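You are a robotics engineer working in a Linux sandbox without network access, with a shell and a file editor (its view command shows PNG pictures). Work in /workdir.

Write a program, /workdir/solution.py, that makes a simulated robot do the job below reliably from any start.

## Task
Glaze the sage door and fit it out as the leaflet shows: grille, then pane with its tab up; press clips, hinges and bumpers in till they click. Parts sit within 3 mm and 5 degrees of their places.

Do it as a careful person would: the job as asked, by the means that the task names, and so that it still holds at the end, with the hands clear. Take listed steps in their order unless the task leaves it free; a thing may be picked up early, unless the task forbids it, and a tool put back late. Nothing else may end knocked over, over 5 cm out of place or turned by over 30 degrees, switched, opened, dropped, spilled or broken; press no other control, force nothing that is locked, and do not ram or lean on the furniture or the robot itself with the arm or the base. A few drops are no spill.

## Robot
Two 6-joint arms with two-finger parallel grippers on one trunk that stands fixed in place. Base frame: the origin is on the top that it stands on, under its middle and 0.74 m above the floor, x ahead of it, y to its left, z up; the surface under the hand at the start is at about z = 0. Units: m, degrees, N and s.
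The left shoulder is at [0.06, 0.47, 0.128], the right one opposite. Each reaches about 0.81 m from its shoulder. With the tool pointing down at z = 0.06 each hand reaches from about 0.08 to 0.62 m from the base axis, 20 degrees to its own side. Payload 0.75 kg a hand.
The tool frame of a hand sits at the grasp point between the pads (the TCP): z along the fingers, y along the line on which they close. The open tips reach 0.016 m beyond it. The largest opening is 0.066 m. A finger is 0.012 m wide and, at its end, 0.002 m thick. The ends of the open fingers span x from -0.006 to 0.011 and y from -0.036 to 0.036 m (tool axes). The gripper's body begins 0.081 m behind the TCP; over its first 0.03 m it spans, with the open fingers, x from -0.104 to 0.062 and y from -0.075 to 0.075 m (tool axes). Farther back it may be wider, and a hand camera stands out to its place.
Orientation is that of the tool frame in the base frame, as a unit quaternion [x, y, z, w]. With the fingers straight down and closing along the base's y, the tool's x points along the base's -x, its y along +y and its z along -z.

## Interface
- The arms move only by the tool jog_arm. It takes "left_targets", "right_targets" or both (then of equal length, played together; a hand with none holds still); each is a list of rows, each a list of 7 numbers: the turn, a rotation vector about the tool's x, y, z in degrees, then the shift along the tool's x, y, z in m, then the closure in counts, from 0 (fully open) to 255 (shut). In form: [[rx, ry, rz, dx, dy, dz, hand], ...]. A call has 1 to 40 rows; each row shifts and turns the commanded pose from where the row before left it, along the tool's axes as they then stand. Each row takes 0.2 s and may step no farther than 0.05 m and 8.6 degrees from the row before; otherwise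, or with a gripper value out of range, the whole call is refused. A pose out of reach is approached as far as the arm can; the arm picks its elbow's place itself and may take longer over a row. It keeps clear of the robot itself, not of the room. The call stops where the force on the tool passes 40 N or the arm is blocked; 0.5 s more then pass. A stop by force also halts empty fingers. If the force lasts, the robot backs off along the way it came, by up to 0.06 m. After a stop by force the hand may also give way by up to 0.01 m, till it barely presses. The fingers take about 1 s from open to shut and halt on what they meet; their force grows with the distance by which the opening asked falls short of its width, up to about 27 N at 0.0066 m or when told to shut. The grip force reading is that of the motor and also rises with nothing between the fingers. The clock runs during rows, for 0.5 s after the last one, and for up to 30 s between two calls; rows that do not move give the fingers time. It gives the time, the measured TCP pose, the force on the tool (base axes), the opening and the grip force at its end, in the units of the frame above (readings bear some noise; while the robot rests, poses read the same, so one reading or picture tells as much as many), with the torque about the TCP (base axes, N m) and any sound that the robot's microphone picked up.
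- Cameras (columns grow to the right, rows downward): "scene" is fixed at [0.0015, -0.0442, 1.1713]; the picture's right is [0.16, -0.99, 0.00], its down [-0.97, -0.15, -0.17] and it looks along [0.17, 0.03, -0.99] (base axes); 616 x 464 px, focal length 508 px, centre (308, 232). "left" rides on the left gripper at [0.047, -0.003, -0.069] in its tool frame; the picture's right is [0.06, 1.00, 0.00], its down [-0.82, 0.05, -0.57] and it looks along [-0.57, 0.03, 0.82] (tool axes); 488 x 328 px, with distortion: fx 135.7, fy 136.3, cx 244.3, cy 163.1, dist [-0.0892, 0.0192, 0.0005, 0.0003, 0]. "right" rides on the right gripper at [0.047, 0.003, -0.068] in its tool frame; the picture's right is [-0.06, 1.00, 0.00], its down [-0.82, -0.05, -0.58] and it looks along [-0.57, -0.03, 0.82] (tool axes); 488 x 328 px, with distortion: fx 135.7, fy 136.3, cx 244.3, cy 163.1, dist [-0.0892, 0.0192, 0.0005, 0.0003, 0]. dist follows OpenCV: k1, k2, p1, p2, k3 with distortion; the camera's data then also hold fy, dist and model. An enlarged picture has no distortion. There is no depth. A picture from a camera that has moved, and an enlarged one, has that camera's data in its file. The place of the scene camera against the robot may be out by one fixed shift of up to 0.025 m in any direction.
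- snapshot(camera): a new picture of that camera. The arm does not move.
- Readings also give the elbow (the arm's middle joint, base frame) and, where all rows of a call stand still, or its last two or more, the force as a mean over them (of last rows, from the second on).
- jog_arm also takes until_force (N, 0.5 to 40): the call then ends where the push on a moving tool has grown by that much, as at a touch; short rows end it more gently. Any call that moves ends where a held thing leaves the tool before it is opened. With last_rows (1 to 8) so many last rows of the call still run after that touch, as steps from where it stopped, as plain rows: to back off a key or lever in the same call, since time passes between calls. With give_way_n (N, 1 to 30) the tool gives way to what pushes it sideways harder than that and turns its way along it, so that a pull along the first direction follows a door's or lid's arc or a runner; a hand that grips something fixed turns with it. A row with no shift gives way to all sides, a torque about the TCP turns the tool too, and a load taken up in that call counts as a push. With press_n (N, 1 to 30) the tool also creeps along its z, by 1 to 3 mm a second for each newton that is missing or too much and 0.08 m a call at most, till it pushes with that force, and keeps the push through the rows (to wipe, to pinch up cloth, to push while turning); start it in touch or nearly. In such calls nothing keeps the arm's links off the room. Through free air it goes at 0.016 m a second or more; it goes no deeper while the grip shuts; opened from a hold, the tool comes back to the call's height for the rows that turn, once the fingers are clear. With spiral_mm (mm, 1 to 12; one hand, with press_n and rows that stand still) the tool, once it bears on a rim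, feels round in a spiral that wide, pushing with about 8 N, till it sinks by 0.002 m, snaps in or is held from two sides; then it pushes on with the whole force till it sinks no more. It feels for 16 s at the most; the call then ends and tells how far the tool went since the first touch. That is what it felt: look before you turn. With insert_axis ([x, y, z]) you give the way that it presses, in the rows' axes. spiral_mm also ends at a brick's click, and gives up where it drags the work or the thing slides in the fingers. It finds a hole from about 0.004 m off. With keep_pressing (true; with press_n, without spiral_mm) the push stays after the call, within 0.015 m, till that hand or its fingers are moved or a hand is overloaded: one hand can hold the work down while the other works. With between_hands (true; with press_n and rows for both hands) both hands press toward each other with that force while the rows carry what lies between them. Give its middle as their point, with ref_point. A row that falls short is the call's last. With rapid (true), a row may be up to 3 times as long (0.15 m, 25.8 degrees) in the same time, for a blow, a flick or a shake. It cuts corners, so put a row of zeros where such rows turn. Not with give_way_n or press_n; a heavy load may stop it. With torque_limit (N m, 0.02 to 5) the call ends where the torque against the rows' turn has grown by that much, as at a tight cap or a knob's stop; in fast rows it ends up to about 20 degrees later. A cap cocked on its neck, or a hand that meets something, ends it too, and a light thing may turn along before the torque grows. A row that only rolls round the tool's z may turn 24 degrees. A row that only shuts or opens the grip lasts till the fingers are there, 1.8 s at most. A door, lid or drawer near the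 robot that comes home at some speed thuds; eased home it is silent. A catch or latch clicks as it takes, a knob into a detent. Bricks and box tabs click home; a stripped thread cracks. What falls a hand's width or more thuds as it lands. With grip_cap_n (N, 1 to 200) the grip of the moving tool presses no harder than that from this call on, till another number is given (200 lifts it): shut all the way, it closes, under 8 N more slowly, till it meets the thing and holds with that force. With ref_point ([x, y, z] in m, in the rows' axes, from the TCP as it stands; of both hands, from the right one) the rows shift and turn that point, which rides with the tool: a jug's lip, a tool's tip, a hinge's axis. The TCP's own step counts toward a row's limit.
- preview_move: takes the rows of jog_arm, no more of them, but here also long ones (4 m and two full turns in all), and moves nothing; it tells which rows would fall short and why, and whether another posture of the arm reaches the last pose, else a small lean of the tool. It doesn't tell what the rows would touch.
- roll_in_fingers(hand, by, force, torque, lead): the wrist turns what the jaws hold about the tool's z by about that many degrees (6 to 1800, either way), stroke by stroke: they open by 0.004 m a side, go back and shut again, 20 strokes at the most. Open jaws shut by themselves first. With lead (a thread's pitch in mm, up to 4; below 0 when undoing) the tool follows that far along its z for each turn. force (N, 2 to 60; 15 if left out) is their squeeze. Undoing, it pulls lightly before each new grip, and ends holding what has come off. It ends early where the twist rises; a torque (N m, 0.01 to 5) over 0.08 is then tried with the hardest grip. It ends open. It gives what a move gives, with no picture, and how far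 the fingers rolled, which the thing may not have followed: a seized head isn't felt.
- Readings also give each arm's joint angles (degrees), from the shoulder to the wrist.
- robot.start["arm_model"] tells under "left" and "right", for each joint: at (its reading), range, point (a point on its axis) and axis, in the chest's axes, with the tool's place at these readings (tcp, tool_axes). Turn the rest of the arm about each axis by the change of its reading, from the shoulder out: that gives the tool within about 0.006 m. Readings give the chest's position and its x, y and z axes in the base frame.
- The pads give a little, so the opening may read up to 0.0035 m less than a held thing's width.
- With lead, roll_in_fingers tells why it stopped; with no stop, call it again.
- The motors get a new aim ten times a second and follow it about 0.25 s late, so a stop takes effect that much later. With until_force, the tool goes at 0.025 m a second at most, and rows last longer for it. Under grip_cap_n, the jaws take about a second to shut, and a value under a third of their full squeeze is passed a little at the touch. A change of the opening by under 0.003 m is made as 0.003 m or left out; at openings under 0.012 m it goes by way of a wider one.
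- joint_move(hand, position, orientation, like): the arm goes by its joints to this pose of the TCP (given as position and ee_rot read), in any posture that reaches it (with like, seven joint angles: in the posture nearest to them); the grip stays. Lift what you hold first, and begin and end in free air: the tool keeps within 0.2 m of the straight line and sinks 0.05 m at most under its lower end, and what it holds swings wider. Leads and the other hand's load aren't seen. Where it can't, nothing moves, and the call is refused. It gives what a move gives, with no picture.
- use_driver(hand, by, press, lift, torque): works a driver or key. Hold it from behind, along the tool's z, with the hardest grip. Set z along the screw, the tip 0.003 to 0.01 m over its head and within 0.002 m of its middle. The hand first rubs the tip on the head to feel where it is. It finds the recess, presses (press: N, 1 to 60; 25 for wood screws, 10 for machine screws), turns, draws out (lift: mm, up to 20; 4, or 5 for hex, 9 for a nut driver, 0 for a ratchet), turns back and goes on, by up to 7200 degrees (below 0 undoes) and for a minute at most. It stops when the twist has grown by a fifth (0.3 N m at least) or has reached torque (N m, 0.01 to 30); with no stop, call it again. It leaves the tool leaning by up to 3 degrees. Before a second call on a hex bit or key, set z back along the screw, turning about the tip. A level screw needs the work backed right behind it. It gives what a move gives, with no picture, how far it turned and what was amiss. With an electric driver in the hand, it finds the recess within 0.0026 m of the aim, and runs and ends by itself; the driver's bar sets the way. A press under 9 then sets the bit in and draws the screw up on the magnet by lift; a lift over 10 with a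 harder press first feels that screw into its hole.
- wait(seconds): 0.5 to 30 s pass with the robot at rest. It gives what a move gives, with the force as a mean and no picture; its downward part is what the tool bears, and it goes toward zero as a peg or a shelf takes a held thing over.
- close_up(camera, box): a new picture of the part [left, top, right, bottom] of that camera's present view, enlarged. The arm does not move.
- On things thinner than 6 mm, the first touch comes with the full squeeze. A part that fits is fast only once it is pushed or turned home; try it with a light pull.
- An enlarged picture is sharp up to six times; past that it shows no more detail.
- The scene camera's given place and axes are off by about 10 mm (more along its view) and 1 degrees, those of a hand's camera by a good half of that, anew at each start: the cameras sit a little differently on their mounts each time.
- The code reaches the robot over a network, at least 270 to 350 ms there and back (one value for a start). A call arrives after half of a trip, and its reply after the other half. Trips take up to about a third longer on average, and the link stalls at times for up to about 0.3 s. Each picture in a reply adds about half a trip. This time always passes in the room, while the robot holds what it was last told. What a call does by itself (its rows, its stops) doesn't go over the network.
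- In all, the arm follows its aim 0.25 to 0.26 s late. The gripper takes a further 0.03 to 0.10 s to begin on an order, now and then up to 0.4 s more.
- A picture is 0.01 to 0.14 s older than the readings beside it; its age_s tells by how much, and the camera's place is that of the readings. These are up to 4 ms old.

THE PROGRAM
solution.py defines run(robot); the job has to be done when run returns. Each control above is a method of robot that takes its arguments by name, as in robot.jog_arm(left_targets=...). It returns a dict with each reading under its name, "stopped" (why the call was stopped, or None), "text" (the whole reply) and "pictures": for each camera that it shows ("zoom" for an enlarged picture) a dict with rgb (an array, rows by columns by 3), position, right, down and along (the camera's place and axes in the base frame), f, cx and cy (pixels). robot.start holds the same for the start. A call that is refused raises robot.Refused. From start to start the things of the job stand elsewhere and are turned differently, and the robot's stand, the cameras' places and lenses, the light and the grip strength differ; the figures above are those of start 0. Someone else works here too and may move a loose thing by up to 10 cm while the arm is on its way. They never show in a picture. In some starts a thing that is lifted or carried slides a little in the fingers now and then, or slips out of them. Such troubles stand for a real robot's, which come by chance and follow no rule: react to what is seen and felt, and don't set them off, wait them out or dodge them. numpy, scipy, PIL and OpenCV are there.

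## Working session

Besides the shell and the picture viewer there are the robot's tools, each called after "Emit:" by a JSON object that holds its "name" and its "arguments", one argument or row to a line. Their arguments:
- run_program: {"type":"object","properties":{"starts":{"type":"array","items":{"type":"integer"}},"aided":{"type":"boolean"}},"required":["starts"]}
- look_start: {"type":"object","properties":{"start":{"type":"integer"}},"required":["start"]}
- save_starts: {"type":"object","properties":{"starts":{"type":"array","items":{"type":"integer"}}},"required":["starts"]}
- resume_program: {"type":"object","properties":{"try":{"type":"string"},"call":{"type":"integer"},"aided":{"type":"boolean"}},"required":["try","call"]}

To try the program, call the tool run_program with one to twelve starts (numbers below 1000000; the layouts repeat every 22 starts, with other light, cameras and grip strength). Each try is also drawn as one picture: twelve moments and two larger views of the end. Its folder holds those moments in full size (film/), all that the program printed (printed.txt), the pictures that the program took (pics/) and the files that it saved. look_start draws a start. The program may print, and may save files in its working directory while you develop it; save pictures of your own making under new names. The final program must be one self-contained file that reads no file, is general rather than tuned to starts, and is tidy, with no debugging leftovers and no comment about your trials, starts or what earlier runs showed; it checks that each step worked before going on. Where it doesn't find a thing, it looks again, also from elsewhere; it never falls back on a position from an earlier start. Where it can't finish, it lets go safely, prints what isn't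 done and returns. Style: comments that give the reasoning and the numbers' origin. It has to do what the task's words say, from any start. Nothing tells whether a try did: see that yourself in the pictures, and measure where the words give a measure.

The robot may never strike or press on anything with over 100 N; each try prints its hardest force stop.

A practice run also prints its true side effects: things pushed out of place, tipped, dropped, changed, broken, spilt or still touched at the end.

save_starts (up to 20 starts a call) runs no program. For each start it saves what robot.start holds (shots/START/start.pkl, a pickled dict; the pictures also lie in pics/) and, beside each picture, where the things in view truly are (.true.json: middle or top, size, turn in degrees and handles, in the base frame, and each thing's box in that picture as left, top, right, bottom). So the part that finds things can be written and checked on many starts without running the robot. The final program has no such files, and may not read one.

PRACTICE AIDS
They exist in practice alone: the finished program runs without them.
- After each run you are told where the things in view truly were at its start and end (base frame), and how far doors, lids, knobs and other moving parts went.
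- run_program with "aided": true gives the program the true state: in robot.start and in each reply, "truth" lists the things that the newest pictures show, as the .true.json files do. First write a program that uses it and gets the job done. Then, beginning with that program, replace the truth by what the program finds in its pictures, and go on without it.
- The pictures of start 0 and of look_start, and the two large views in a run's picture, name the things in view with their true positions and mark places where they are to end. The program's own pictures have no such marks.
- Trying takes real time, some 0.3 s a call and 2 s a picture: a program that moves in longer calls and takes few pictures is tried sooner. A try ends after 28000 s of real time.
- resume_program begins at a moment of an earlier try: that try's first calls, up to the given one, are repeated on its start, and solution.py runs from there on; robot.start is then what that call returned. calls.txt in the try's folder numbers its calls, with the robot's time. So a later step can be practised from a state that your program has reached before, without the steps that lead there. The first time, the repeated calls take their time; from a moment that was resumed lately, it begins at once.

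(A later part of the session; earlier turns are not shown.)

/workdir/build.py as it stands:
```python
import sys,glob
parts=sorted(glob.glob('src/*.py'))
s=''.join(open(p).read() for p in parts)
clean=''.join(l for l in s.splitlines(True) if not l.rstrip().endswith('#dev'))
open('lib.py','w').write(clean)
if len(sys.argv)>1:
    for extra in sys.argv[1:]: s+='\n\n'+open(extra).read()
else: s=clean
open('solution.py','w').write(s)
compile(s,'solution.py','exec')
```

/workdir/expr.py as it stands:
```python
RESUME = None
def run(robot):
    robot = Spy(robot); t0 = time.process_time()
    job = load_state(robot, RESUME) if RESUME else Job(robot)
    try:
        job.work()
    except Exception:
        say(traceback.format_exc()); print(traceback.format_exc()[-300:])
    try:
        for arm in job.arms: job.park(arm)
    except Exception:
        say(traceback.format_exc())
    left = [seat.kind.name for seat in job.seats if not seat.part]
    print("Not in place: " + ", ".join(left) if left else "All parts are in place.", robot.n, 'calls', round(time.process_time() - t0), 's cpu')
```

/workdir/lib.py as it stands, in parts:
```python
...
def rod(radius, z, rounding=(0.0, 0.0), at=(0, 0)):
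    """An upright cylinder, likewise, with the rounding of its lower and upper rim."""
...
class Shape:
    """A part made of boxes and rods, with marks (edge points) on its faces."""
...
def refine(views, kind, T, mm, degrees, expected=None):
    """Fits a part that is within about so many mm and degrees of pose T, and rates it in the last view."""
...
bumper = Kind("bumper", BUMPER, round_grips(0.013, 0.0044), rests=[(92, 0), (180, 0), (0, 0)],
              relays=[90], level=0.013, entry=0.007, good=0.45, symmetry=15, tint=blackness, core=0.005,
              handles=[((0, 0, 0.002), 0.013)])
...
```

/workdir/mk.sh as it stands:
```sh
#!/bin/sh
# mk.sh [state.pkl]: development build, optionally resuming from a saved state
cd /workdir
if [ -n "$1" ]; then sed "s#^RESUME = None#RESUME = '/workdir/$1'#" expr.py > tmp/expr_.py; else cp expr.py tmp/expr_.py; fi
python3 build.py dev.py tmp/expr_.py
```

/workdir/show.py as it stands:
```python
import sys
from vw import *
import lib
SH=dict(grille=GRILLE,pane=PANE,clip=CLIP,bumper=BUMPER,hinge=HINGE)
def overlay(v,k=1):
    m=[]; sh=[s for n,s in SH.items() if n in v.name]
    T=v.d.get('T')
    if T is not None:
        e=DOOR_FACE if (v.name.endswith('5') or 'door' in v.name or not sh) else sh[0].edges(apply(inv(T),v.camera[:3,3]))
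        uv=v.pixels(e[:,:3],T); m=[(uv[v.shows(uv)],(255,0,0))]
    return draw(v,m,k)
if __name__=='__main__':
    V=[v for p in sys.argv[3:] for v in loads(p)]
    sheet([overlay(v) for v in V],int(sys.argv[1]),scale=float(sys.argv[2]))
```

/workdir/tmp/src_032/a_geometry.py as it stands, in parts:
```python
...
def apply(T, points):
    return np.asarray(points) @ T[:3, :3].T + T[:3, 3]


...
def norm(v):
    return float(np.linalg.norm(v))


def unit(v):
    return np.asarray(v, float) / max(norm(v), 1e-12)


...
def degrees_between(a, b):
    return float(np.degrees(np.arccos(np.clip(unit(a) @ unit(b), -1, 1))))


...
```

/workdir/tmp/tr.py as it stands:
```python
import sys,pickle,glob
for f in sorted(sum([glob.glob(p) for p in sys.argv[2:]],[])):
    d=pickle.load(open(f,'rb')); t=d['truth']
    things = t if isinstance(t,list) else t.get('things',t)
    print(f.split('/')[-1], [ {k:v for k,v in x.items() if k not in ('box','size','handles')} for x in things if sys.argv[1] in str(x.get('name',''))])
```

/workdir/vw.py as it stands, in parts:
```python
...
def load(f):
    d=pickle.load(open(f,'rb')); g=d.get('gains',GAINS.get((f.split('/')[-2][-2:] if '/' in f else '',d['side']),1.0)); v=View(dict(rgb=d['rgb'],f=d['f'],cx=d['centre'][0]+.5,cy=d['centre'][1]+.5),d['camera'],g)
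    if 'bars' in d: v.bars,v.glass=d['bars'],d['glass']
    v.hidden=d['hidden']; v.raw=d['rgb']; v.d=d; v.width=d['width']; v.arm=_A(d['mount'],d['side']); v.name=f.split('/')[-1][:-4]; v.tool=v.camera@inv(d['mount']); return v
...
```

```bash
cd /workdir; python3 tmp/tr.py '' 'runs/032_start70/v494*' | tr '{' '\n' | cut -c1-250;  python3 tmp/tr.py bumper 'runs/032_start70/v[56]*bumper*' | cut -c1-200 | awk 'NR%4==0'
```

```text
v494_bumper_ex.pkl [
'name': 'glazing grille', 'centre': [0.284, 0.146, 0.041], 'yaw': 90.0, 'tilt': 0, 'foot_top_z': [0.037, 0.045]}, 
'name': 'acrylic pane', 'centre': [0.284, 0.145, 0.06], 'yaw': 90.0, 'tilt': 0, 'foot_top_z': [0.045, 0.075]}, 
'name': 'glazing clip', 'centre': [0.284, 0.27, 0.05], 'yaw': -136.0, 'tilt': 0, 'foot_top_z': [0.041, 0.059]}, 
'name': 'glazing clip', 'centre': [0.205, 0.145, 0.05], 'yaw': 141.0, 'tilt': 0, 'foot_top_z': [0.041, 0.059]}, 
'name': 'glazing clip', 'centre': [0.285, 0.021, 0.05], 'yaw': 154.0, 'tilt': 0, 'foot_top_z': [0.041, 0.059]}, 
'name': 'glazing clip', 'centre': [0.364, 0.146, 0.05], 'yaw': 6.0, 'tilt': 0, 'foot_top_z': [0.041, 0.059]}, 
'name': 'press-in hinge', 'centre': [0.406, 0.046, 0.057], 'yaw': -89.0, 'tilt': 0, 'foot_top_z': [0.039, 0.074]}, 
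'name': 'press-in hinge', 'centre': [0.405, 0.246, 0.057], 'yaw': -90.0, 'tilt': 0, 'foot_top_z': [0.039, 0.074]}, 
'name': 'stem bumper', 'centre': [0.182, -0.002, 0.052], 'yaw': 43.0, 'tilt': 0, 'foot_top_z': [0.044, 0.06]}, 
'name': 'sage door', 'centre': [0.284, 0.146, 0.04], 'yaw': -90.0, 'tilt': 0, 'foot_top_z': [0.03, 0.05]}, 
'name': 'glazing rest', 'centre': [0.322, 0.573, 0.011], 'yaw': -91.0, 'tilt': 0, 'foot_top_z': [0.0, 0.021]}, 
'name': 'fittings board', 'centre': [0.265, -0.19, 0.014], 'yaw': -90.0, 'tilt': 0, 'foot_top_z': [0.0, 0.028]}, 
'name': 'leaflet', 'centre': [0.581, 0.189, 0.133], 'yaw': -93.0, 'tilt': 0, 'foot_top_z': [0.0, 0.265]}]
v521_bumper_ex.pkl [{'name': 'stem bumper', 'centre': [0.182, -0.003, 0.052], 'yaw': 50.0, 'tilt': 0, 'foot_top_z': [0.044, 0.06]}]
v537_bumper_ex.pkl [{'name': 'stem bumper', 'centre': [0.182, -0.003, 0.052], 'yaw': 52.0, 'tilt': 0, 'foot_top_z': [0.044, 0.06]}]
v552_bumper_bp.pkl [{'name': 'stem bumper', 'centre': [0.182, -0.003, 0.052], 'yaw': 55.0, 'tilt': 0, 'foot_top_z': [0.044, 0.06]}]
v576_bumper_ex.pkl [{'name': 'stem bumper', 'centre': [0.182, -0.003, 0.052], 'yaw': 56.0, 'tilt': 0, 'foot_top_z': [0.044, 0.06]}]
v591_bumper_ex.pkl [{'name': 'stem bumper', 'centre': [0.182, -0.003, 0.052], 'yaw': 56.0, 'tilt': 0, 'foot_top_z': [0.044, 0.06]}]
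v607_bumper_bp.pkl [{'name': 'stem bumper', 'centre': [0.182, -0.003, 0.052], 'yaw': 56.0, 'tilt': 0, 'foot_top_z': [0.044, 0.06]}]
v629_bumper_ex.pkl [{'name': 'stem bumper', 'centre': [0.183, -0.004, 0.052], 'yaw': 63.0, 'tilt': 0, 'foot_top_z': [0.044, 0.06]}]
v644_bumper_ex.pkl [{'name': 'stem bumper', 'centre': [0.183, -0.004, 0.052], 'yaw': 64.0, 'tilt': 0, 'foot_top_z': [0.044, 0.06]}]
v660_bumper_bp.pkl [{'name': 'stem bumper', 'centre': [0.183, -0.004, 0.052], 'yaw': 66.0, 'tilt': 0, 'foot_top_z': [0.044, 0.06]}]
```

```bash
cd /workdir; python3 tmp/tr.py bumper 'runs/032_start66/v39*bumper*' 'runs/032_start66/v40*bumper*' | cut -c1-400; sed -n 393,404p runs/032_start66/mycalls.txt | cut -c1-150; python3 show.py 4 1 'runs/032_start66/v39*' 'runs/032_start66/v40*'; cat src/a_geometry.py | sed -n 1,118p
```

```text
v390_bumper_ex.pkl [{'name': 'stem bumper', 'centre': [0.178, -0.077, 0.006], 'yaw': 175.0, 'tilt': 92, 'foot_top_z': [-0.003, 0.015]}, {'name': 'stem bumper', 'centre': [0.299, -0.082, 0.055], 'yaw': -33.0, 'tilt': 92, 'foot_top_z': [0.048, 0.063]}]
v392_bumper_ex.pkl [{'name': 'stem bumper', 'centre': [0.178, -0.077, 0.006], 'yaw': 175.0, 'tilt': 92, 'foot_top_z': [-0.003, 0.015]}, {'name': 'stem bumper', 'centre': [0.299, -0.082, 0.055], 'yaw': -33.0, 'tilt': 92, 'foot_top_z': [0.048, 0.063]}]
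v395_bumper_ap.pkl [{'name': 'stem bumper', 'centre': [0.178, -0.077, 0.006], 'yaw': 175.0, 'tilt': 92, 'foot_top_z': [-0.003, 0.015]}, {'name': 'stem bumper', 'centre': [0.299, -0.082, 0.055], 'yaw': -33.0, 'tilt': 92, 'foot_top_z': [0.048, 0.063]}]
v397_bumper_ap.pkl [{'name': 'stem bumper', 'centre': [0.178, -0.077, 0.006], 'yaw': 175.0, 'tilt': 92, 'foot_top_z': [-0.003, 0.015]}, {'name': 'stem bumper', 'centre': [0.299, -0.082, 0.055], 'yaw': -33.0, 'tilt': 92, 'foot_top_z': [0.048, 0.063]}]
v406_bumper_ex.pkl [{'name': 'stem bumper', 'centre': [0.178, -0.077, 0.006], 'yaw': 175.0, 'tilt': 92, 'foot_top_z': [-0.003, 0.015]}, {'name': 'stem bumper', 'centre': [0.289, -0.091, 0.056], 'yaw': -33.0, 'tilt': 92, 'foot_top_z': [0.048, 0.063]}]
v408_bumper_ex.pkl [{'name': 'stem bumper', 'centre': [0.178, -0.077, 0.006], 'yaw': 175.0, 'tilt': 92, 'foot_top_z': [-0.003, 0.015]}, {'name': 'stem bumper', 'centre': [0.289, -0.091, 0.056], 'yaw': -33.0, 'tilt': 92, 'foot_top_z': [0.048, 0.063]}]
393 jog_arm {'right_targets': 23} t=896.0 p=[0.3455, -0.4669, 0.235] F=[-0.7, -0.3, -0.7] w=0.0255 g=0.0 stop=None {"right joints allow a turn about t
394 jog_arm {'left_targets': 24} t=901.6 p=[0.3503, -0.034, 0.112] F=[2.7, -3.6, 0.9] w=0.0251 g=0.1 stop=None {"left joints allow a turn about the to
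395 close_up {'camera': 'left', 'box': [199, 97, 281, 152]} 
396 jog_arm {'left_targets': 6} t=904.2 p=[0.3226, -0.0572, 0.0873] F=[2.8, -2.2, 1.1] w=0.0251 g=0.0 stop=None {"left joints allow a turn about the t
397 close_up {'camera': 'left', 'box': [202, 106, 284, 161]} 
398 jog_arm {'left_targets': 4} t=906.5 p=[0.3138, -0.0673, 0.0772] F=[-4.0, 4.5, 0.3] w=0.0251 g=0.0 stop=None {"left joints allow a turn about the t
399 jog_arm {'left_targets': 5} t=908.3 p=[0.3101, -0.073, 0.0687] F=[0.3, -0.5, 0.3] w=0.0251 g=0.1 stop=None {"left joints allow a turn about the to
400 jog_arm {'left_targets': 4} t=910.0 p=[0.31, -0.0736, 0.0674] F=[4.0, -4.9, 2.9] w=0.0251 g=0.1 stop=None {"left joints allow a turn about the too
401 jog_arm {'left_targets': 1} t=911.6 p=[0.3096, -0.0733, 0.0674] F=[3.4, -2.3, 3.1] w=0.0 g=22.9 stop=None {'left_mean force': [4.65, -5.21, 4.15],
402 jog_arm {'left_targets': 1} t=913.1 p=[0.3097, -0.0732, 0.0674] F=[1.0, -1.7, 2.2] w=0.0251 g=0.1 stop=None {'left_mean force': [0.92, -1.32, 2.34
403 jog_arm {'left_targets': 8} t=915.5 p=[0.3305, -0.0513, 0.0865] F=[2.0, -2.6, -1.5] w=0.0251 g=0.1 stop=None {"left joints allow a turn about the 
404 jog_arm {'left_targets': 27} t=921.8 p=[0.3406, 0.473, 0.2333] F=[2.5, 0.7, 1.3] w=0.0251 g=0.0 stop=None {"left joints allow a turn about the too
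import functools
import itertools

import cv2
import numpy as np

X, Y, Z = np.eye(3)
DOWN = np.diag([-1.0, 1.0, -1.0])      # tool axes with the fingers straight down


class Trouble(Exception):
    """A step did not work; the text says what was seen or felt."""


class OutOfReach(Trouble):
    """A move was not begun, as the arm has no safe way to make it."""


class DeadEnd(Exception):
    """Trying again would not help."""


# ---------------------------------------------------------------- geometry
# Poses are 4 x 4 matrices. Lengths are in m; angles are in radians unless named degrees.

def rot(vector):
    return cv2.Rodrigues(np.asarray(vector, float))[0]


def rotvec(R):
    half = np.array([R[2, 1] - R[1, 2], R[0, 2] - R[2, 0], R[1, 0] - R[0, 1]]) / 2
    if np.trace(R) > 2.999:             # OpenCV rounds tiny turns to nothing
        return half
    return cv2.Rodrigues(np.ascontiguousarray(R))[0].ravel()


def pose(R=np.eye(3), p=(0, 0, 0)):
    T = np.eye(4)
    T[:3, :3], T[:3, 3] = R, p
    return T


def shift(*p):
    return pose(p=np.ravel(p))


def up(height):
    return shift(0, 0, height)


def turn(axis, degrees):
    return pose(rot(np.asarray(axis) * np.radians(degrees)))


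def inv(T):
    return pose(T[:3, :3].T, -T[:3, :3].T @ T[:3, 3])


def apply(T, points):
    return np.asarray(points) @ T[:3, :3].T + T[:3, 3]


def stepped(T, x):
    """T shifted by x[:3] and turned by x[3:], both in its own axes."""
    return T @ pose(rot(x[3:]), x[:3])


def step_between(A, B):
    """The x for which stepped(A, x) is B."""
    D = inv(A) @ B
    return np.r_[D[:3, 3], rotvec(D[:3, :3])]


def blend(A, B, share):
    return stepped(A, step_between(A, B) * share)


def norm(v):
    return float(np.linalg.norm(v))


def unit(v):
    return np.asarray(v, float) / max(norm(v), 1e-12)


def cross(a, b):
    return np.array([a[1] * b[2] - a[2] * b[1], a[2] * b[0] - a[0] * b[2], a[0] * b[1] - a[1] * b[0]])


def angle_about(axis, a, b):
    """The turn about axis that takes a toward b."""
    return np.arctan2(axis @ cross(a, b), a @ b - (a @ axis) * (b @ axis))


def degrees_between(a, b):
    return float(np.degrees(np.arccos(np.clip(unit(a) @ unit(b), -1, 1))))


def heading(v):
    return float(np.degrees(np.arctan2(v[1], v[0])))


def wrapped(a):
    return (a + np.pi) % (2 * np.pi) - np.pi


def spread(mm, degrees):
    """Standard deviations of a pose (3 shifts, 3 turns), from mm and degrees."""
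    return np.r_[np.broadcast_to(mm, 3) / 1000.0, np.radians(np.broadcast_to(degrees, 3))]


def ramp(value, low, high):
    return np.clip((value - low) / (high - low), 0, 1)


def quaternion_matrix(q):
    q = unit(q) * (1 if q[3] >= 0 else -1)
    return rot(unit(q[:3]) * 2 * np.arctan2(norm(q[:3]), q[3]))
```

View /workdir/tmp/a.png

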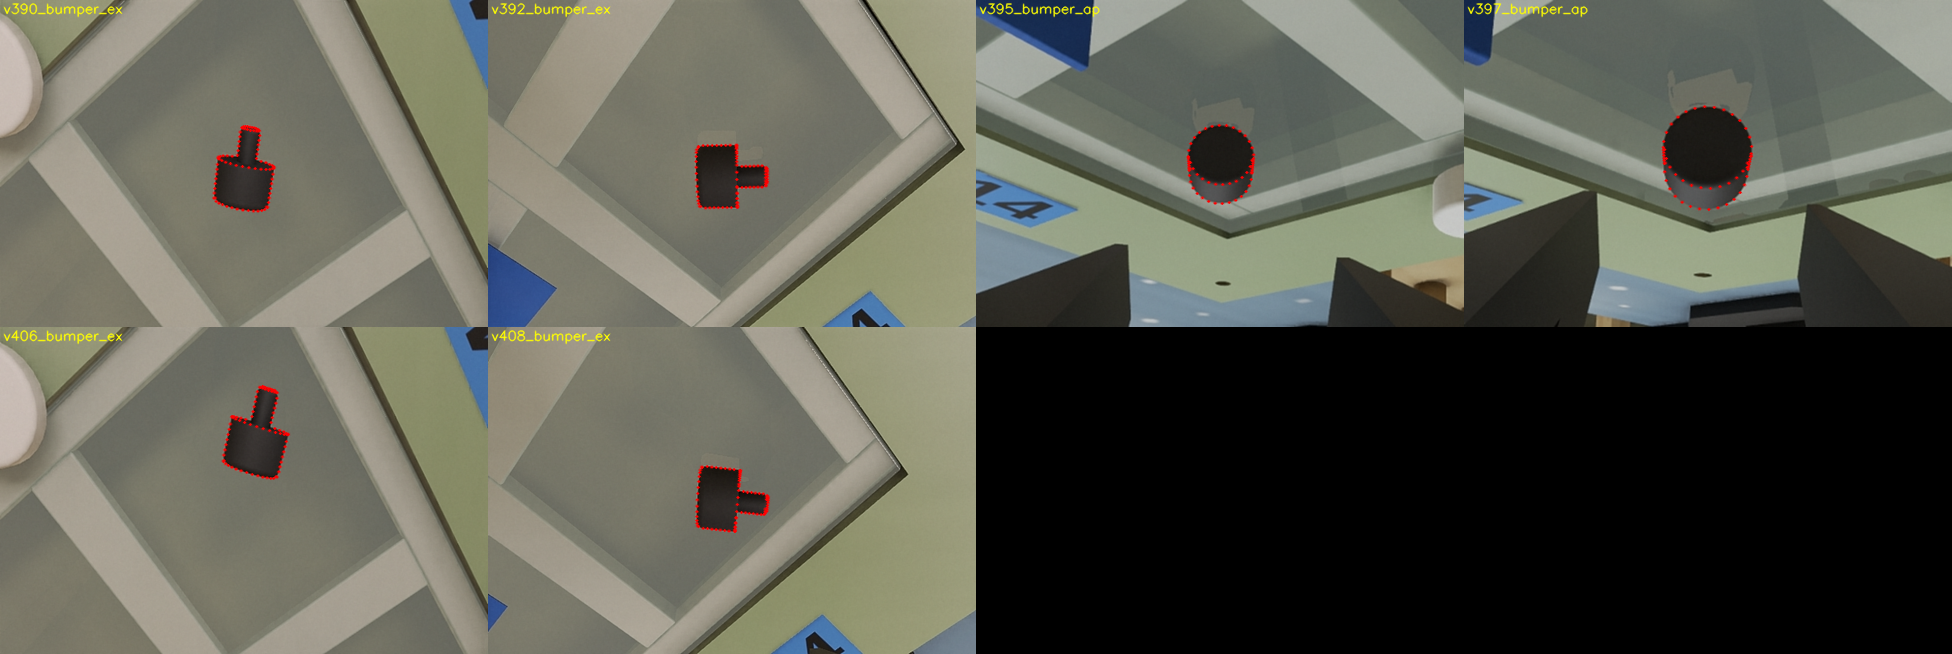

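```bash
cd /workdir; cat src/cb_find.py; cat > tmp/t_depth.py <<'E'
import sys,glob,re
from vw import *
rows=[]
for run in sorted(glob.glob('runs/032_start*')):
    for kind,name in ((bumper,'stem bumper'),(clip,'glazing clip')):
        ex=[]
        for f in sorted(glob.glob(run+'/v*_%s_*.pkl'%kind.name)):
            d=pickle.load(open(f,'rb')); tag=f[-6:-4]
            if tag not in('ap','ih'): continue
            m=apply(d['T'],kind.middle); c=[np.array(x['centre']) for x in d['truth'] if x['name']==name]
            if not c: continue
            t=min(c,key=lambda p:norm(p-m))
            if norm(t-m)>.008: continue
            los=unit(m-d['camera'][:3,3]); e=(m-t)*1e3
            endon=degrees_between(los,-d['T'][:3,2])
            rows.append((kind.name,tag,endon,e@los,norm(e-(e@los)*los),f))
for k in('bumper','clip'):
  for tag in('ap','ih'):
    for lo,hi in((0,22),(22,50),(50,120),(120,180)):
        r=np.array([x[3:5] for x in rows if x[0]==k and x[1]==tag and lo<=x[2]<hi])
        if len(r): print(k,tag,lo,hi,len(r),'depth mean %.2f sd %.2f max %.1f min %.1f lateral %.2f'%(r[:,0].mean(),r[:,0].std(),r[:,0].max(),r[:,0].min(),r[:,1].mean()))
print([ (round(x[3],1),x[5][-28:]) for x in rows if 'start66/v39' in x[5]])
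E
PYTHONPATH=. python3 tmp/t_depth.py
```

```text
# ---------------------------------------------------------------- finding parts
# Colour tests run from 0 to 100. They go by ratios, as the light varies.

def greyness(view):
    """0 to 1: neither as warm as wood, as cold as the table nor as green as the door."""
    r, g, b = cv2.split(np.log(cv2.GaussianBlur(view.rgb, (0, 0), 0.8) + 10))
    return ramp(abs(r - b - 0.1), 0.33, 0.18) * ramp(g - r, 0.04, 0.005)


def lightness(view):
    light = view.rgb.max(2)
    return light / np.median(light[view.hidden == 0])


def whiteness(view):
    """The glass looks grey too, but a clip is half as light again."""
    light = lightness(view)
    glass = np.median(light[view.glass]) if view.glass.mean() > 0.02 else 0
    return 100 * greyness(view) * ramp(light / max(1, 1.35 * glass), 0.7, 1.05)


def blackness(view):
    return 100 * np.maximum(greyness(view) * ramp(lightness(view), 0.75, 0.55), ramp(lightness(view), 0.3, 0.2))


def blueness(view):
    """The pane's tab is a far deeper blue than the table."""
    r, g, b = cv2.split(np.log(view.rgb + 10))
    return 100 * ramp(b - (r + g) / 2, 0.35, 0.6)


def edge_directions(image, blur):
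    """Each pixel's edge direction as a vector of twice its angle; 1 long on a clear edge."""
    dx, dy = (cv2.Sobel(np.log(image + 20), cv2.CV_32F, *order) / 8 for order in ((0, 1), (1, 0)))
    doubled = np.dstack([(dx * dx - dy * dy).sum(2), 2 * (dx * dy).sum(2)])
    return cv2.GaussianBlur(doubled / ((dx * dx + dy * dy).sum(2, keepdims=True) + 0.003), (0, 0), blur)


def search(view, kind, spot, reach, attitudes):
    """Slides the part's edges and colour, in each attitude, over the level of spot.
    Returns the best score and pose."""
    eye = view.camera[:3, 3]
    cell = max(kind.radius / (16 if kind.round else 24), 1.2 * norm(eye - spot) / view.f)
    size = int(1.3 * kind.radius / cell) + 2
    half = [round(reach / cell + size) * cell] * 2
    flat, seen, grid = view.top_view(view.rgb, spot, half, cell)
    tint = view.top_view(kind.tint(view), spot, half, cell)[0] / 100 - 0.5 if kind.round else 0 * seen
    image = (np.dstack([edge_directions(flat, 1.2), tint]) * seen[..., None]).astype(np.float32)

    def cells(points, T):
        rays = apply(T, points) - eye
        return (eye - spot + rays * (spot[2] - eye[2]) / rays[:, 2:])[:, :2] / cell + size
    found = []
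    for attitude in attitudes:
        T = shift(spot) @ attitude @ shift(-kind.middle)
        edges = kind.shape.edges(apply(inv(T), eye))
        at = cells(edges[:, :3], T)
        angle = 2 * np.arctan2(*(cells(edges[:, :3] + 1e-4 * edges[:, 3:], T) - at).T[::-1])
        pattern = np.zeros((2 * size + 1, 2 * size + 1, 3), np.float32)
        for corners in kind.shape.corners if kind.round else []:
            cv2.fillConvexPoly(pattern, cv2.convexHull(cells(corners, T)[:, ::-1].round().astype(np.int32)), (0, 0, 0.4))
        i, j = np.clip(at.round().astype(int), 0, 2 * size).T
        pattern[i, j, :2] = -np.c_[np.cos(angle), np.sin(angle)]
        score = cv2.matchTemplate(image, pattern, cv2.TM_CCORR) / norm(pattern)
        i, j = np.unravel_index(score.argmax(), score.shape)
        found.append((float(score[i, j]), shift(grid[i + size, j + size] - spot) @ T))
    return max(found, key=lambda item: item[0])


def peaks(score, grid, least, apart):
    """The places where a score is highest, best first."""
    found = []
    while score.max() > least:
        found.append(grid[np.unravel_index(score.argmax(), score.shape)])
        score = np.where(np.linalg.norm(grid - found[-1], axis=2) < apart, 0, score)
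    return found


def patches(view, kind, centre, half, cell=0.0015):
    """The middles of the patches of this kind's colour and size, on the level of centre."""
    flat, seen, grid = view.top_view(np.dstack([kind.tint(view) / 100, view.bars]), centre, (half, half), cell)
    tint, seen = flat[..., 0], seen * (flat[..., 1] == 0).astype(float)
    core = kind.core / cell
    x = np.arange(-int(3 * core), int(3 * core) + 1)
    far = np.hypot(*np.meshgrid(x, x)) / core
    inner, outer = (cv2.filter2D(tint * seen, -1, disc / disc.sum()) / np.maximum(cv2.filter2D(seen, -1, disc / disc.sum()), 0.5)
                    for disc in (far < 1, (far > 2.2) & (far < 3)))
    return peaks(inner - 1.5 * outer, grid, 0.4, 2.2 * kind.core)


def refine(views, kind, T, mm, degrees, expected=None):
    """Fits a part that is within about so many mm and degrees of pose T, and rates it in the last view."""
    view = views[-1]
    per_mm = view.f / norm(view.camera[:3, 3] - T[:3, 3]) / 1000
    first = np.clip(per_mm * np.max(mm), 3, 16)
    reaches = np.geomspace(first, 1.5, int(np.log(first / 1.5) / 0.35) + 2)
    fit = fit_edges(views, kind.shape.edges, T, spread(mm, degrees), reaches, expected=expected)
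    fit.merit = fit.share
    if kind.round and fit.count:
        fit.merit = (fit.share + likeness(view, kind, fit.T, per_mm)) / 2
    return fit


def likeness(view, kind, T, per_mm):
    """Up to 1 if a plain part's outline holds all of its colour, and edges within it show where
    it has them and nowhere else. That tells a clip that stands from one that is upside down."""
    def grown(mask, mm):
        return cv2.dilate(mask.astype(np.uint8), np.ones((2 * round(mm * per_mm) + 1,) * 2)) > 0
    inside, seen = kind.shape.mask(view, T) > 0, view.hidden == 0
    near = grown(inside, 3) & seen & (inside | ~view.bars)
    tint = kind.tint(view)[near] / 100
    filled = np.minimum(tint, inside[near]).sum() / (np.maximum(tint, inside[near]).sum() + 1)
    uv = view.pixels(kind.shape.edges(apply(inv(T), view.camera[:3, 3]))[:, :3], T)
    edges = np.zeros_like(inside)
    edges[tuple(uv[view.shows(uv)].round().astype(int).T[::-1])] = True
    busy = np.hypot(*np.gradient(cv2.GaussianBlur(view.rgb.mean(2), (0, 0), 1))) * per_mm > 8
    stray = (busy & seen & ~grown(edges | ~inside, 1.2)).sum() / ((inside & seen).sum() + 1)
    missing = (edges & ~grown(busy, 0.6)).sum() / (edges.sum() + 1)
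    return filled - min(0.4, 6 * stray) - 0.7 * missing


def improve(views, kind, T, mm, degrees, tries=6):
    """Like refine, but starts afresh from a little aside while the fit is poor, as it may have
    settled on a neighbouring edge or a shadow."""
    best = refine(views, kind, T, mm, degrees)
    for jitter in np.random.default_rng(0).normal(size=(tries, 6)):
        if best.merit > 0.7:
            break
        start = stepped(best.T, 0.6 * jitter * spread(mm, degrees))
        best = max(best, refine(views, kind, start, mm, degrees), key=lambda fit: fit.merit)
    return best


def identify(view, kind, spot, reach, tries=6):
    """The best fit of such a part, however it lies, within reach of spot."""
    def doubt(T):
        return (2 + 8 * norm(T[:2, 2]), 2, 9) if kind.round else kind.lean
    mm = max(4, 100 * kind.radius)
    starts = [search(view, kind, spot, reach, kind.attitudes(*rest))[1] for rest in kind.rests]
    best = max((refine([view], kind, T, mm, doubt(T)) for T in starts), key=lambda fit: fit.merit)
    return max(best, improve([view], kind, best.T, mm, doubt(best.T), tries), key=lambda fit: fit.merit)


def sightings(view, kind, centre, half, wanted):
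    """Fits to whatever looks like this kind of part in a square, at the spots that are wanted."""
    if kind.core:
        spots = [spot for spot in patches(view, kind, centre, half) if wanted(spot)][:10]
    else:
        # Too shiny or too thin for a patch. Each tile is searched as it looks from the camera.
        count = round(half / kind.radius)
        tiles = (np.mgrid[:count, :count, :1].reshape(3, -1).T * 2 + (1 - count, 1 - count, 0)) * half / count
        found = [search(view, kind, centre + tile, half / count, kind.attitudes(*kind.rests[0])) for tile in tiles]
        spots = [apply(T, kind.middle) for score, T in sorted(found, key=lambda item: -item[0]) if score > 2]
        spots = [spot for spot in spots if wanted(spot)][:2]
    fits = [identify(view, kind, spot, 0.3 * kind.radius, 0 if kind.round else 2) for spot in spots]
    for fit in fits:                    # a glimpse at the picture's edge proves less
        fit.merit *= 0.4 + 0.6 * view.shows(view.pixels(kind.shape.points, fit.T)).mean()
    return fitsTraceback (most recent call last):
  File "/workdir/tmp/t_depth.py", line 2, in <module>
    from vw import *
  File "/workdir/vw.py", line 2, in <module>
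    from lib import *
  File "/workdir/lib.py", line 4, in <module>
    import cv2
ModuleNotFoundError: No module named 'cv2'
```

```bash
cd /workdir; echo $PYTHONPATH; PYTHONPATH=.:$PYTHONPATH python3 tmp/t_depth.py
```

```text
bumper ap 0 22 4 depth mean 2.98 sd 1.79 max 4.6 min 0.2 lateral 3.72
bumper ap 22 50 10 depth mean 2.58 sd 1.22 max 4.2 min 0.1 lateral 1.46
bumper ap 50 120 106 depth mean 1.21 sd 0.91 max 5.5 min -0.8 lateral 2.71
bumper ap 120 180 11 depth mean 1.52 sd 1.32 max 3.3 min -0.7 lateral 1.10
bumper ih 0 22 10 depth mean 1.91 sd 1.37 max 4.9 min -0.0 lateral 2.30
bumper ih 22 50 5 depth mean 3.21 sd 0.42 max 3.7 min 2.7 lateral 1.41
bumper ih 50 120 91 depth mean 0.36 sd 1.25 max 4.6 min -4.1 lateral 2.22
bumper ih 120 180 6 depth mean 1.98 sd 1.51 max 4.2 min 0.0 lateral 1.84
clip ap 0 22 83 depth mean 0.35 sd 0.54 max 1.7 min -1.2 lateral 2.42
clip ap 22 50 6 depth mean 0.23 sd 2.06 max 4.4 min -1.4 lateral 2.99
clip ap 50 120 16 depth mean -0.39 sd 1.70 max 2.1 min -2.8 lateral 2.22
clip ap 120 180 2 depth mean -1.07 sd 1.31 max 0.2 min -2.4 lateral 2.07
clip ih 0 22 65 depth mean 0.54 sd 0.68 max 2.1 min -0.9 lateral 2.66
clip ih 22 50 24 depth mean 0.62 sd 0.94 max 3.8 min -1.4 lateral 2.35
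clip ih 50 120 23 depth mean -0.28 sd 1.96 max 3.4 min -4.7 lateral 1.77
[(np.float64(2.8), '2_start66/v395_bumper_ap.pkl'), (np.float64(2.7), '2_start66/v397_bumper_ap.pkl')]
```

```bash
cd /workdir; cat src/ca_shapes.py src/b_fit.py
```

```text
# ---------------------------------------------------------------- the parts' shapes

def box(x, y, z, rounding=0.0):
    """A box from its ranges in mm: centre, half sizes, False, and its edges.

    An edge point has 10 numbers: its place on the core inside the rounding, its direction,
    the way out of the solid, and the rounding."""
    ranges = np.array([x, y, z]) / 1000
    centre, half, r = ranges.mean(1), np.ptp(ranges, axis=1) / 2, rounding / 1000
    edges = []
    for along, a, b in ((X, Y, Z), (Y, Z, X), (Z, X, Y)):
        for out in (a + b, a - b, b - a, -a - b):
            ends = [centre + (out + way * along) * (half - r) for way in (-1, 1)]
            if norm(ends[0] - ends[1]) > 0.003:
                points = line(*ends, max(0.002, half.max() / 30))
                edges.append(np.c_[points, np.tile([*unit(out), r], (len(points), 1))])
    return centre, half, False, np.vstack(edges)


def rod(radius, z, rounding=(0.0, 0.0), at=(0, 0)):
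    """An upright cylinder, likewise, with the rounding of its lower and upper rim."""
    centre, half = np.r_[at, np.mean(z)] / 1000, np.array([radius, radius, np.ptp(z) / 2]) / 1000
    edges = []
    for way, r in zip((-1, 1), np.array(rounding) / 1000):
        points = ring(centre + way * (half[2] - r) * Z, half[0] - r, int(12 + 2.5 * radius))
        edges.append(np.c_[points, (np.cross(points[:, 3:], Z) + way * Z) / np.sqrt(2), np.full(len(points), r)])
    return centre, half, True, np.vstack(edges)


class Shape:
    """A part made of boxes and rods, with marks (edge points) on its faces."""

    def __init__(self, *solids, marks=np.zeros((0, 6))):
        self.solids, self.marks = solids, marks
        self.corners = [e[:, :3] + e[:, 6:9] * e[:, 9:] for *_, e in solids]
        self.points = np.vstack(self.corners)

    def edges(self, eye):
        """The edges and outlines that show from eye, a point in the part's frame."""
        found, owners = [self.marks], [np.full(len(self.marks), -1)]
        for k, (centre, half, is_rod, e) in enumerate(self.solids):
            # A rounded edge shows where the line of sight grazes it.
            graze = np.cross(e[:, 3:6], eye - e[:, :3])
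            graze /= np.linalg.norm(graze, axis=1, keepdims=True) + 1e-12
            lean = (graze * e[:, 6:9]).sum(1, keepdims=True)
            own = [np.c_[e[:, :3] + e[:, 9:] * np.where(abs(lean) > 0.707, graze * np.sign(lean), e[:, 6:9]), e[:, 3:6]]]
            if is_rod and half[2] > 0.002 and degrees_between(eye - centre, Z) % 170 > 12:
                across = unit(cross(Z, eye - centre)) * half[0]
                own += [line(p - 0.8 * half[2] * Z, p + 0.8 * half[2] * Z, 0.001) for p in (centre - across, centre + across)]
            found.append(np.vstack(own))
            owners.append(np.full(len(found[-1]), k))
        found, owners = np.vstack(found), np.concatenate(owners)
        ray = eye - found[:, :3] + 1e-9
        hidden = np.zeros(len(found), bool)
        for k, (centre, half, is_rod, e) in enumerate(self.solids):
            own = ((owners == k) | (owners < 0))[:, None]
            p, h = found[:, :3] - centre, np.maximum(half + np.where(own, -0.45 * e[:, 9].max() - 5e-5, 5e-5), 0)
            ends = np.array([-h - p, h - p]) / ray
            near, far = ends.min(0).max(1), ends.max(0).min(1)
            if is_rod:
                a, b = (ray[:, :2] ** 2).sum(1), (p[:, :2] * ray[:, :2]).sum(1)
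                root = np.sqrt(np.maximum(b * b - a * ((p[:, :2] ** 2).sum(1) - h[:, 0] ** 2), 0))
                near, far = np.maximum(near, (-b - root) / a), np.minimum(far, (root - b) / a)
            hidden |= far > np.maximum(near, 0)
        return found[~hidden]

    def mask(self, view, T, grow=0):
        return np.max([view.outline(corners, T, grow) for corners in self.corners], axis=0)


# All measured in close-ups from several sides, in mm. The origin of a fitting lies in the face
# that meets the door, with its stem or cup along -z; that of grille and pane in their upper face.
GRILLE = Shape(*[box((-117, 117), (y - w, y + w), (-8, 0)) for y, w in ((-67.5, 4.5), (0, 7), (67.5, 4.5))],
               *[box((x - w, x + w), (-72, 72), (-8, 0)) for x, w in ((-112.5, 4.5), (-37.7, 7), (37.7, 7), (112.5, 4.5))])
TAB = Shape(box((-18, 18), (-24, 24), (0, 0.2)), box((-18, 18), (-0.8, 0.8), (0, 26)))
PANE = Shape(box((-117, 117), (-72, 72), (-4, 0)), *TAB.solids)
CLIP = Shape(rod(12, (0, 9), (0, 1.1)), rod(2.6, (-8.5, 0), (0.5, 0)))
BUMPER = Shape(rod(6.5, (0, 9), (0, 0.8)), rod(2.2, (-7, 0), (0.8, 0)))
HINGE = Shape(box((-4.5, 64.5), (-8.1, 8.1), (8, 23.6), 1.3), rod(17.5, (-10.7, 0.5)),
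              box((-6.5, 6), (-6, 6), (-5, 12.8), 1.2),
              *[box((-18.5, -0.5), (y - 9, y + 9), (0, 1.2), 0.3) for y in (-24, 24)],
              *[rod(3.9, (-10, 0), (1, 0), (-9.5, y)) for y in (-24, 24)],
              marks=np.vstack([ring((x, 0, 0.0241), 0.0039, 14) for x in (0.024, 0.050)]
                              + [ring((-0.0095, y, 0.0018), 0.0036, 12) for y in (-0.024, 0.024)]
                              + [ring((0, 0, 0.0005), 0.0157, 40)]))
# The door's frame as four bars, each with a lip under the rebate: ranges of x, y and z.
FRAME = [(x, y, z) for (a, b), z in ((REBATE_HALF, (-REBATE_DEEP, 0)), (WINDOW_HALF, (-DOOR_THICK, -REBATE_DEEP)))
         for c, d in [DOOR_HALF]
         for x, y in (((a, c), (-d, d)), ((-c, -a), (-d, d)), ((-c, c), (b, d)), ((-c, c), (-d, -b)))]
SLAB = (np.multiply(DOOR_HALF[0], (-1, 1)), np.multiply(DOOR_HALF[1], (-1, 1)), (-DOOR_THICK, 0))


def hide_door(view, door, boxes=FRAME):
    """Masks the door, which may hide what lies lower."""
    for x, y, z in boxes:
        view.hidden |= view.outline(np.stack(np.meshgrid(np.linspace(*x, 12), np.linspace(*y, 12), z), -1).reshape(-1, 3), door, 2)


# ---------------------------------------------------------------- pictures and edge fitting

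class View:
    """An enlarged, hence undistorted, picture with the pose of its camera."""

    def __init__(self, picture, camera, gains=1.0):
        self.raw = picture["rgb"]
        self.rgb = cv2.GaussianBlur((self.raw * gains).astype(np.float32), (0, 0), 0.6)
        self.f = picture["f"]
        self.centre = np.array([picture["cx"], picture["cy"]]) - 0.5
        self.camera = camera
        self.hidden = np.zeros(self.rgb.shape[:2], np.uint8)    # 1 where the fingers or a load block the view
        self.bars = self.glass = self.hidden > 0                # where the grille or bare glass is the background

    def pixels(self, points, T=np.eye(4)):
        """Where points of a thing at pose T show in the picture."""
        q = apply(inv(self.camera) @ T, points)
        return q[..., :2] / np.maximum(q[..., 2:], 1e-3) * self.f + self.centre

    def on_level(self, pixel, z):
        """The point at height z that a pixel shows."""
        ray = self.camera[:3, :3] @ np.r_[(np.asarray(pixel) - self.centre) / self.f, 1]
        return self.camera[:3, 3] + ray * (z - self.camera[2, 3]) / min(ray[2], -1e-3)

    def sample(self, image, uv):
        uv = np.clip(uv, -9e3, 9e3).astype(np.float32)
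        return cv2.remap(image, uv[..., 0], uv[..., 1], cv2.INTER_LINEAR, borderMode=cv2.BORDER_REPLICATE)

    def shows(self, uv, margin=2):
        rows, columns = self.hidden.shape
        inside = (uv > margin).all(-1) & (uv < [columns - 1 - margin, rows - 1 - margin]).all(-1)
        at = np.where(inside[..., None], uv, 0).round().astype(int)
        return inside & (self.hidden[at[..., 1], at[..., 0]] == 0)

    def outline(self, points, T=np.eye(4), grow=0):
        """A mask of the convex outline of those points that lie before the camera."""
        mask = np.zeros_like(self.hidden)
        points = points[apply(inv(self.camera) @ T, points)[:, 2] > 0.012]
        if len(points) < 3:
            return mask
        hull = cv2.convexHull(np.clip(self.pixels(points, T), -9e3, 9e3).round().astype(np.int32))
        cv2.fillConvexPoly(mask, hull, 1)
        if grow:
            cv2.polylines(mask, [hull], True, 1, 2 * grow)
        return mask

    def top_view(self, image, centre, half, cell):
        """The level plane through centre, laid flat with rows along x; and where that is seen."""
        x, y = (np.arange(-h, h + cell / 2, cell) for h in half)
        grid = np.stack(np.meshgrid(x, y, [0.0], indexing="ij"), -1)[:, :, 0] + centre
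        uv = self.pixels(grid)
        return self.sample(image, uv), self.shows(uv), grid


def line(a, b, gap=0.003):
    """Points along an edge, each with the edge's direction: rows of 6 numbers."""
    a, b = np.array(a, float), np.array(b, float)
    count = max(2, round(norm(b - a) / gap))
    share = (np.arange(count)[:, None] + 0.5) / count
    return np.hstack([a + share * (b - a), np.tile(unit(b - a), (count, 1))])


def ring(centre, radius, count):
    a = (np.arange(count) + 0.5) * 2 * np.pi / count
    return np.c_[centre + radius * np.c_[np.cos(a), np.sin(a), 0 * a], -np.sin(a), np.cos(a), 0 * a]


def sides(hx, hy, z, centre=(0, 0), gap=0.004):
    """The four edges of a level rectangle, anticlockwise from the one that faces +x."""
    corners = [(centre[0] + a * hx, centre[1] + b * hy, z) for a, b in ((1, -1), (1, 1), (-1, 1), (-1, -1))]
    return [line(corners[k], corners[(k + 1) % 4], gap) for k in range(4)]


class Fit:
    """A fitted pose, its information matrix, and the share and count of edge points that agree."""

    def __init__(self, T, information=np.zeros((6, 6)), share=0.0, count=0):
        self.T, self.information, self.share, self.count = T, information, share, count


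def edges_near(view, image, edges, T, reach, least):
    """Looks across each edge of a model for brightness steps within reach pixels.

    A colour image gives steps of any kind; a one-channel image only rises toward the inside of
    an anticlockwise outline. Returns the points, their pixels and normals, and each step's
    offset and strength."""
    uv = view.pixels(edges[:, :3], T)
    along = view.pixels(edges[:, :3] + 1e-4 * edges[:, 3:], T) - uv
    normal = along[:, ::-1] * [1, -1] / (np.linalg.norm(along, axis=1, keepdims=True) + 1e-12)
    seen = view.shows(uv)
    points, uv, normal = edges[seen, :3], uv[seen], normal[seen]
    if len(points) < 4:
        return None
    offsets = np.arange(-reach - 1, reach + 1.01, 0.5)
    path = uv[:, None] + offsets[:, None] * normal[:, None]
    profile = view.sample(image, path)
    slope = profile[:, 2:] - profile[:, :-2]
    if image.ndim == 3:
        slope = np.linalg.norm(slope, axis=2)
    a, b, c = slope[:, :-2], slope[:, 1:-1], slope[:, 2:]
    peak = (b > a) & (b >= c) & (b > least) & view.shows(path[:, 2:-2], 1)
    where = offsets[2:-2] + peak * 0.25 * (a - c) / np.minimum(a - 2 * b + c, -1e-6)
    return points, uv, normal, where, np.where(peak, np.minimum(b, 8 * least), 0)


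def fit_edges(views, model, T, prior, reaches, feature=None, least=4.0, expected=None):
    """Moves pose T till the edges of model(eye) lie on steps in the views.

    prior holds the standard deviations about the expected pose. The search narrows through
    reaches (pixels); stray steps get little weight (Cauchy), and as neighbouring points share
    their errors, four count as one."""
    expected = T if expected is None else expected
    stiffness = np.diag(1 / prior ** 2)
    images = [feature(view) if feature else view.rgb for view in views]
    for reach in reaches:
        found = [(view, edges_near(view, image, model(apply(inv(T), view.camera[:3, 3])), T, reach, least))
                 for view, image in zip(views, images)]
        found = [(view, *steps) for view, steps in found if steps]
        if not found:
            return Fit(T)
        for _ in range(3):
            information, pull, agree = np.zeros((6, 6)), np.zeros(6), []
            for view, points, uv, normal, where, strength in found:
                relative = inv(view.camera) @ T
                q = apply(relative, points)
                off = where - ((view.pixels(points, T) - uv) * normal).sum(1)[:, None]
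                merit = strength * np.exp(-0.5 * (off / (0.6 * reach)) ** 2)
                hit = merit.max(1) > 0
                off = off[np.arange(len(off)), merit.argmax(1)] * hit
                per_metre = np.c_[normal, -(normal * q[:, :2]).sum(1) / q[:, 2]] * view.f / q[:, 2:]
                per_metre = per_metre @ relative[:3, :3]
                J = np.c_[per_metre, np.cross(points, per_metre)]
                weight = hit / (1 + (off / max(0.3, reach / 4)) ** 2) / max(0.3, reach / 3) ** 2 / 4
                information += J.T @ (J * weight[:, None])
                pull += J.T @ (weight * off)
                agree.append(hit & (abs(off) < max(0.8, reach / 2)))
            T = stepped(T, np.linalg.solve(information + stiffness, pull - stiffness @ step_between(expected, T)))
    agree = np.concatenate(agree)
    return Fit(T, information, float(agree.mean()), int(agree.sum()))
```

```bash
cd /workdir; python3 build.py >/dev/null; ./mk.sh; cat > tmp/t_depth.py <<'E'
import sys,glob,re
from vw import *
import lib
data=[]
for run in sorted(glob.glob('runs/032_start*')):
    S=pickle.load(open(sorted(glob.glob(run+'/state*.pkl'),key=lambda f:int(re.findall(r'(\d+)\.pkl',f)[0]))[0],'rb'))
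    for f in sorted(glob.glob(run+'/v*_bumper_*.pkl')):
        tag=f[-6:-4]
        if tag not in('ap','ih','bp'): continue
        v=load(f); d=v.d
        if 'start66' in f and d['n']>440: continue
        if 'start70' in f and d['n']>500: continue
        door=[np.array(x['centre']) for x in d['truth'] if x['name']=='sage door']
        if not door: continue
        g=(door[0]-S['door'][:3,3])*[1,1,0]
        m=apply(d['T'],bumper.middle); c=[np.array(x['centre'])-g for x in d['truth'] if x['name']=='stem bumper']
        if not c: continue
        t=min(c,key=lambda p:norm(p-m))
        if norm(t-m)>.008: continue
        data.append((v,tag,t))
for r,h,ro in((6.5,9,.8),(6.4,9,.8),(6.35,9,.8),(6.4,8.8,.8),(6.4,9,.4),(6.5,9,1.3)):
    bumper.shape=Shape(rod(r,(0,h),(0,ro)),rod(2.2,(-7,0),(.8,0)))
    rows=[]
    for v,tag,t in data:
        fit=refine([v],bumper,v.d['T'],3,3); m=apply(fit.T,bumper.middle)
        los=unit(m-v.camera[:3,3]); e=(m-t)*1e3
        rows.append((degrees_between(los,-fit.T[:3,2]),e@los,norm(e-(e@los)*los),fit.share,tag=='ih'))
    rows=np.array(rows); print(r,h,ro)
    for ih in (0,1):
      for lo,hi in((0,40),(40,130),(130,180)):
        q=rows[(rows[:,0]>=lo)&(rows[:,0]<hi)&(rows[:,4]==ih)]
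        print('  ih',ih,lo,hi,len(q),'depth %.2f sd %.2f lateral %.2f share %.2f'%(q[:,1].mean(),q[:,1].std(),q[:,2].mean(),q[:,3].mean()))
E
python3 tmp/t_depth.py
```

```text
6.5 9 0.8
  ih 0 0 40 37 depth 1.21 sd 0.87 lateral 1.24 share 0.82
  ih 0 40 130 87 depth 1.51 sd 0.98 lateral 1.69 share 0.76
  ih 0 130 180 6 depth 0.59 sd 0.87 lateral 1.01 share 0.77
  ih 1 0 40 15 depth 2.17 sd 0.81 lateral 1.42 share 0.81
  ih 1 40 130 69 depth 0.64 sd 1.36 lateral 1.42 share 0.72
  ih 1 130 180 5 depth 1.06 sd 1.00 lateral 0.94 share 0.60
6.4 9 0.8
  ih 0 0 40 37 depth -0.52 sd 0.88 lateral 1.24 share 0.81
  ih 0 40 130 87 depth 1.03 sd 1.13 lateral 1.69 share 0.70
  ih 0 130 180 6 depth -1.03 sd 1.05 lateral 1.03 share 0.75
  ih 1 0 40 15 depth 1.01 sd 0.85 lateral 1.42 share 0.80
  ih 1 40 130 70 depth 0.54 sd 1.27 lateral 1.40 share 0.71
  ih 1 130 180 4 depth 0.54 sd 0.56 lateral 1.01 share 0.62
6.35 9 0.8
  ih 0 0 40 37 depth -1.32 sd 0.93 lateral 1.24 share 0.79
  ih 0 40 130 87 depth 0.90 sd 1.18 lateral 1.70 share 0.65
  ih 0 130 180 6 depth -1.79 sd 1.27 lateral 0.98 share 0.72
  ih 1 0 40 15 depth 0.51 sd 0.93 lateral 1.44 share 0.81
  ih 1 40 130 70 depth 0.42 sd 1.20 lateral 1.40 share 0.71
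  ih 1 130 180 4 depth 0.04 sd 0.67 lateral 0.98 share 0.57
6.4 8.8 0.8
  ih 0 0 40 37 depth -0.92 sd 0.78 lateral 1.25 share 0.82
  ih 0 40 130 87 depth -0.07 sd 1.01 lateral 1.70 share 0.75
  ih 0 130 180 6 depth -1.14 sd 0.96 lateral 1.04 share 0.74
  ih 1 0 40 15 depth 0.54 sd 0.78 lateral 1.42 share 0.81
  ih 1 40 130 70 depth -0.33 sd 1.22 lateral 1.42 share 0.71
  ih 1 130 180 4 depth 0.34 sd 0.60 lateral 1.00 share 0.61
6.4 9 0.4
  ih 0 0 40 37 depth 0.52 sd 1.09 lateral 1.24 share 0.70
  ih 0 40 130 87 depth 1.29 sd 1.39 lateral 1.69 share 0.67
  ih 0 130 180 6 depth -0.95 sd 1.17 lateral 1.00 share 0.76
  ih 1 0 40 15 depth 1.75 sd 0.83 lateral 1.43 share 0.80
  ih 1 40 130 69 depth 0.69 sd 1.48 lateral 1.41 share 0.72
  ih 1 130 180 5 depth 0.74 sd 0.55 lateral 0.96 share 0.61
6.5 9 1.3
  ih 0 0 40 37 depth 0.08 sd 0.75 lateral 1.26 share 0.87
  ih 0 40 130 87 depth 0.98 sd 0.86 lateral 1.69 share 0.79
  ih 0 130 180 6 depth 0.53 sd 0.76 lateral 1.04 share 0.74
  ih 1 0 40 15 depth 1.22 sd 0.90 lateral 1.43 share 0.79
  ih 1 40 130 70 depth 0.33 sd 1.13 lateral 1.41 share 0.73
  ih 1 130 180 4 depth 0.87 sd 0.94 lateral 0.97 share 0.59
```

```bash
cd /workdir; sed -i 's/^for r,h,ro in.*/for r,h,ro in((6.5,9,1.6),(6.5,9,2),(6.47,8.9,1.3),(6.45,8.9,1.1),(6.5,8.85,1.4)):/' tmp/t_depth.py; python3 tmp/t_depth.py | grep -v " 130 180"
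```

```text
6.5 9 1.6
  ih 0 0 40 37 depth -0.47 sd 0.71 lateral 1.28 share 0.87
  ih 0 40 130 87 depth 0.57 sd 0.85 lateral 1.69 share 0.78
  ih 1 0 40 15 depth 0.71 sd 0.92 lateral 1.42 share 0.80
  ih 1 40 130 70 depth 0.16 sd 1.06 lateral 1.41 share 0.71
6.5 9 2
  ih 0 0 40 37 depth -1.08 sd 0.80 lateral 1.29 share 0.84
  ih 0 40 130 87 depth 0.23 sd 0.91 lateral 1.70 share 0.76
  ih 1 0 40 15 depth 0.04 sd 0.83 lateral 1.42 share 0.81
  ih 1 40 130 70 depth -0.12 sd 1.03 lateral 1.41 share 0.69
6.47 8.9 1.3
  ih 0 0 40 37 depth -0.64 sd 0.70 lateral 1.27 share 0.88
  ih 0 40 130 87 depth 0.26 sd 0.85 lateral 1.70 share 0.78
  ih 1 0 40 15 depth 0.66 sd 0.85 lateral 1.42 share 0.80
  ih 1 40 130 70 depth -0.10 sd 1.16 lateral 1.41 share 0.71
6.45 8.9 1.1
  ih 0 0 40 37 depth -0.58 sd 0.76 lateral 1.26 share 0.87
  ih 0 40 130 87 depth 0.36 sd 0.89 lateral 1.69 share 0.78
  ih 1 0 40 15 depth 0.77 sd 0.89 lateral 1.43 share 0.82
  ih 1 40 130 70 depth -0.02 sd 1.16 lateral 1.41 share 0.72
6.5 8.85 1.4
  ih 0 0 40 37 depth -0.39 sd 0.70 lateral 1.28 share 0.87
  ih 0 40 130 87 depth 0.31 sd 0.86 lateral 1.70 share 0.78
  ih 1 0 40 15 depth 0.66 sd 0.79 lateral 1.42 share 0.80
  ih 1 40 130 70 depth -0.39 sd 1.14 lateral 1.42 share 0.71
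```

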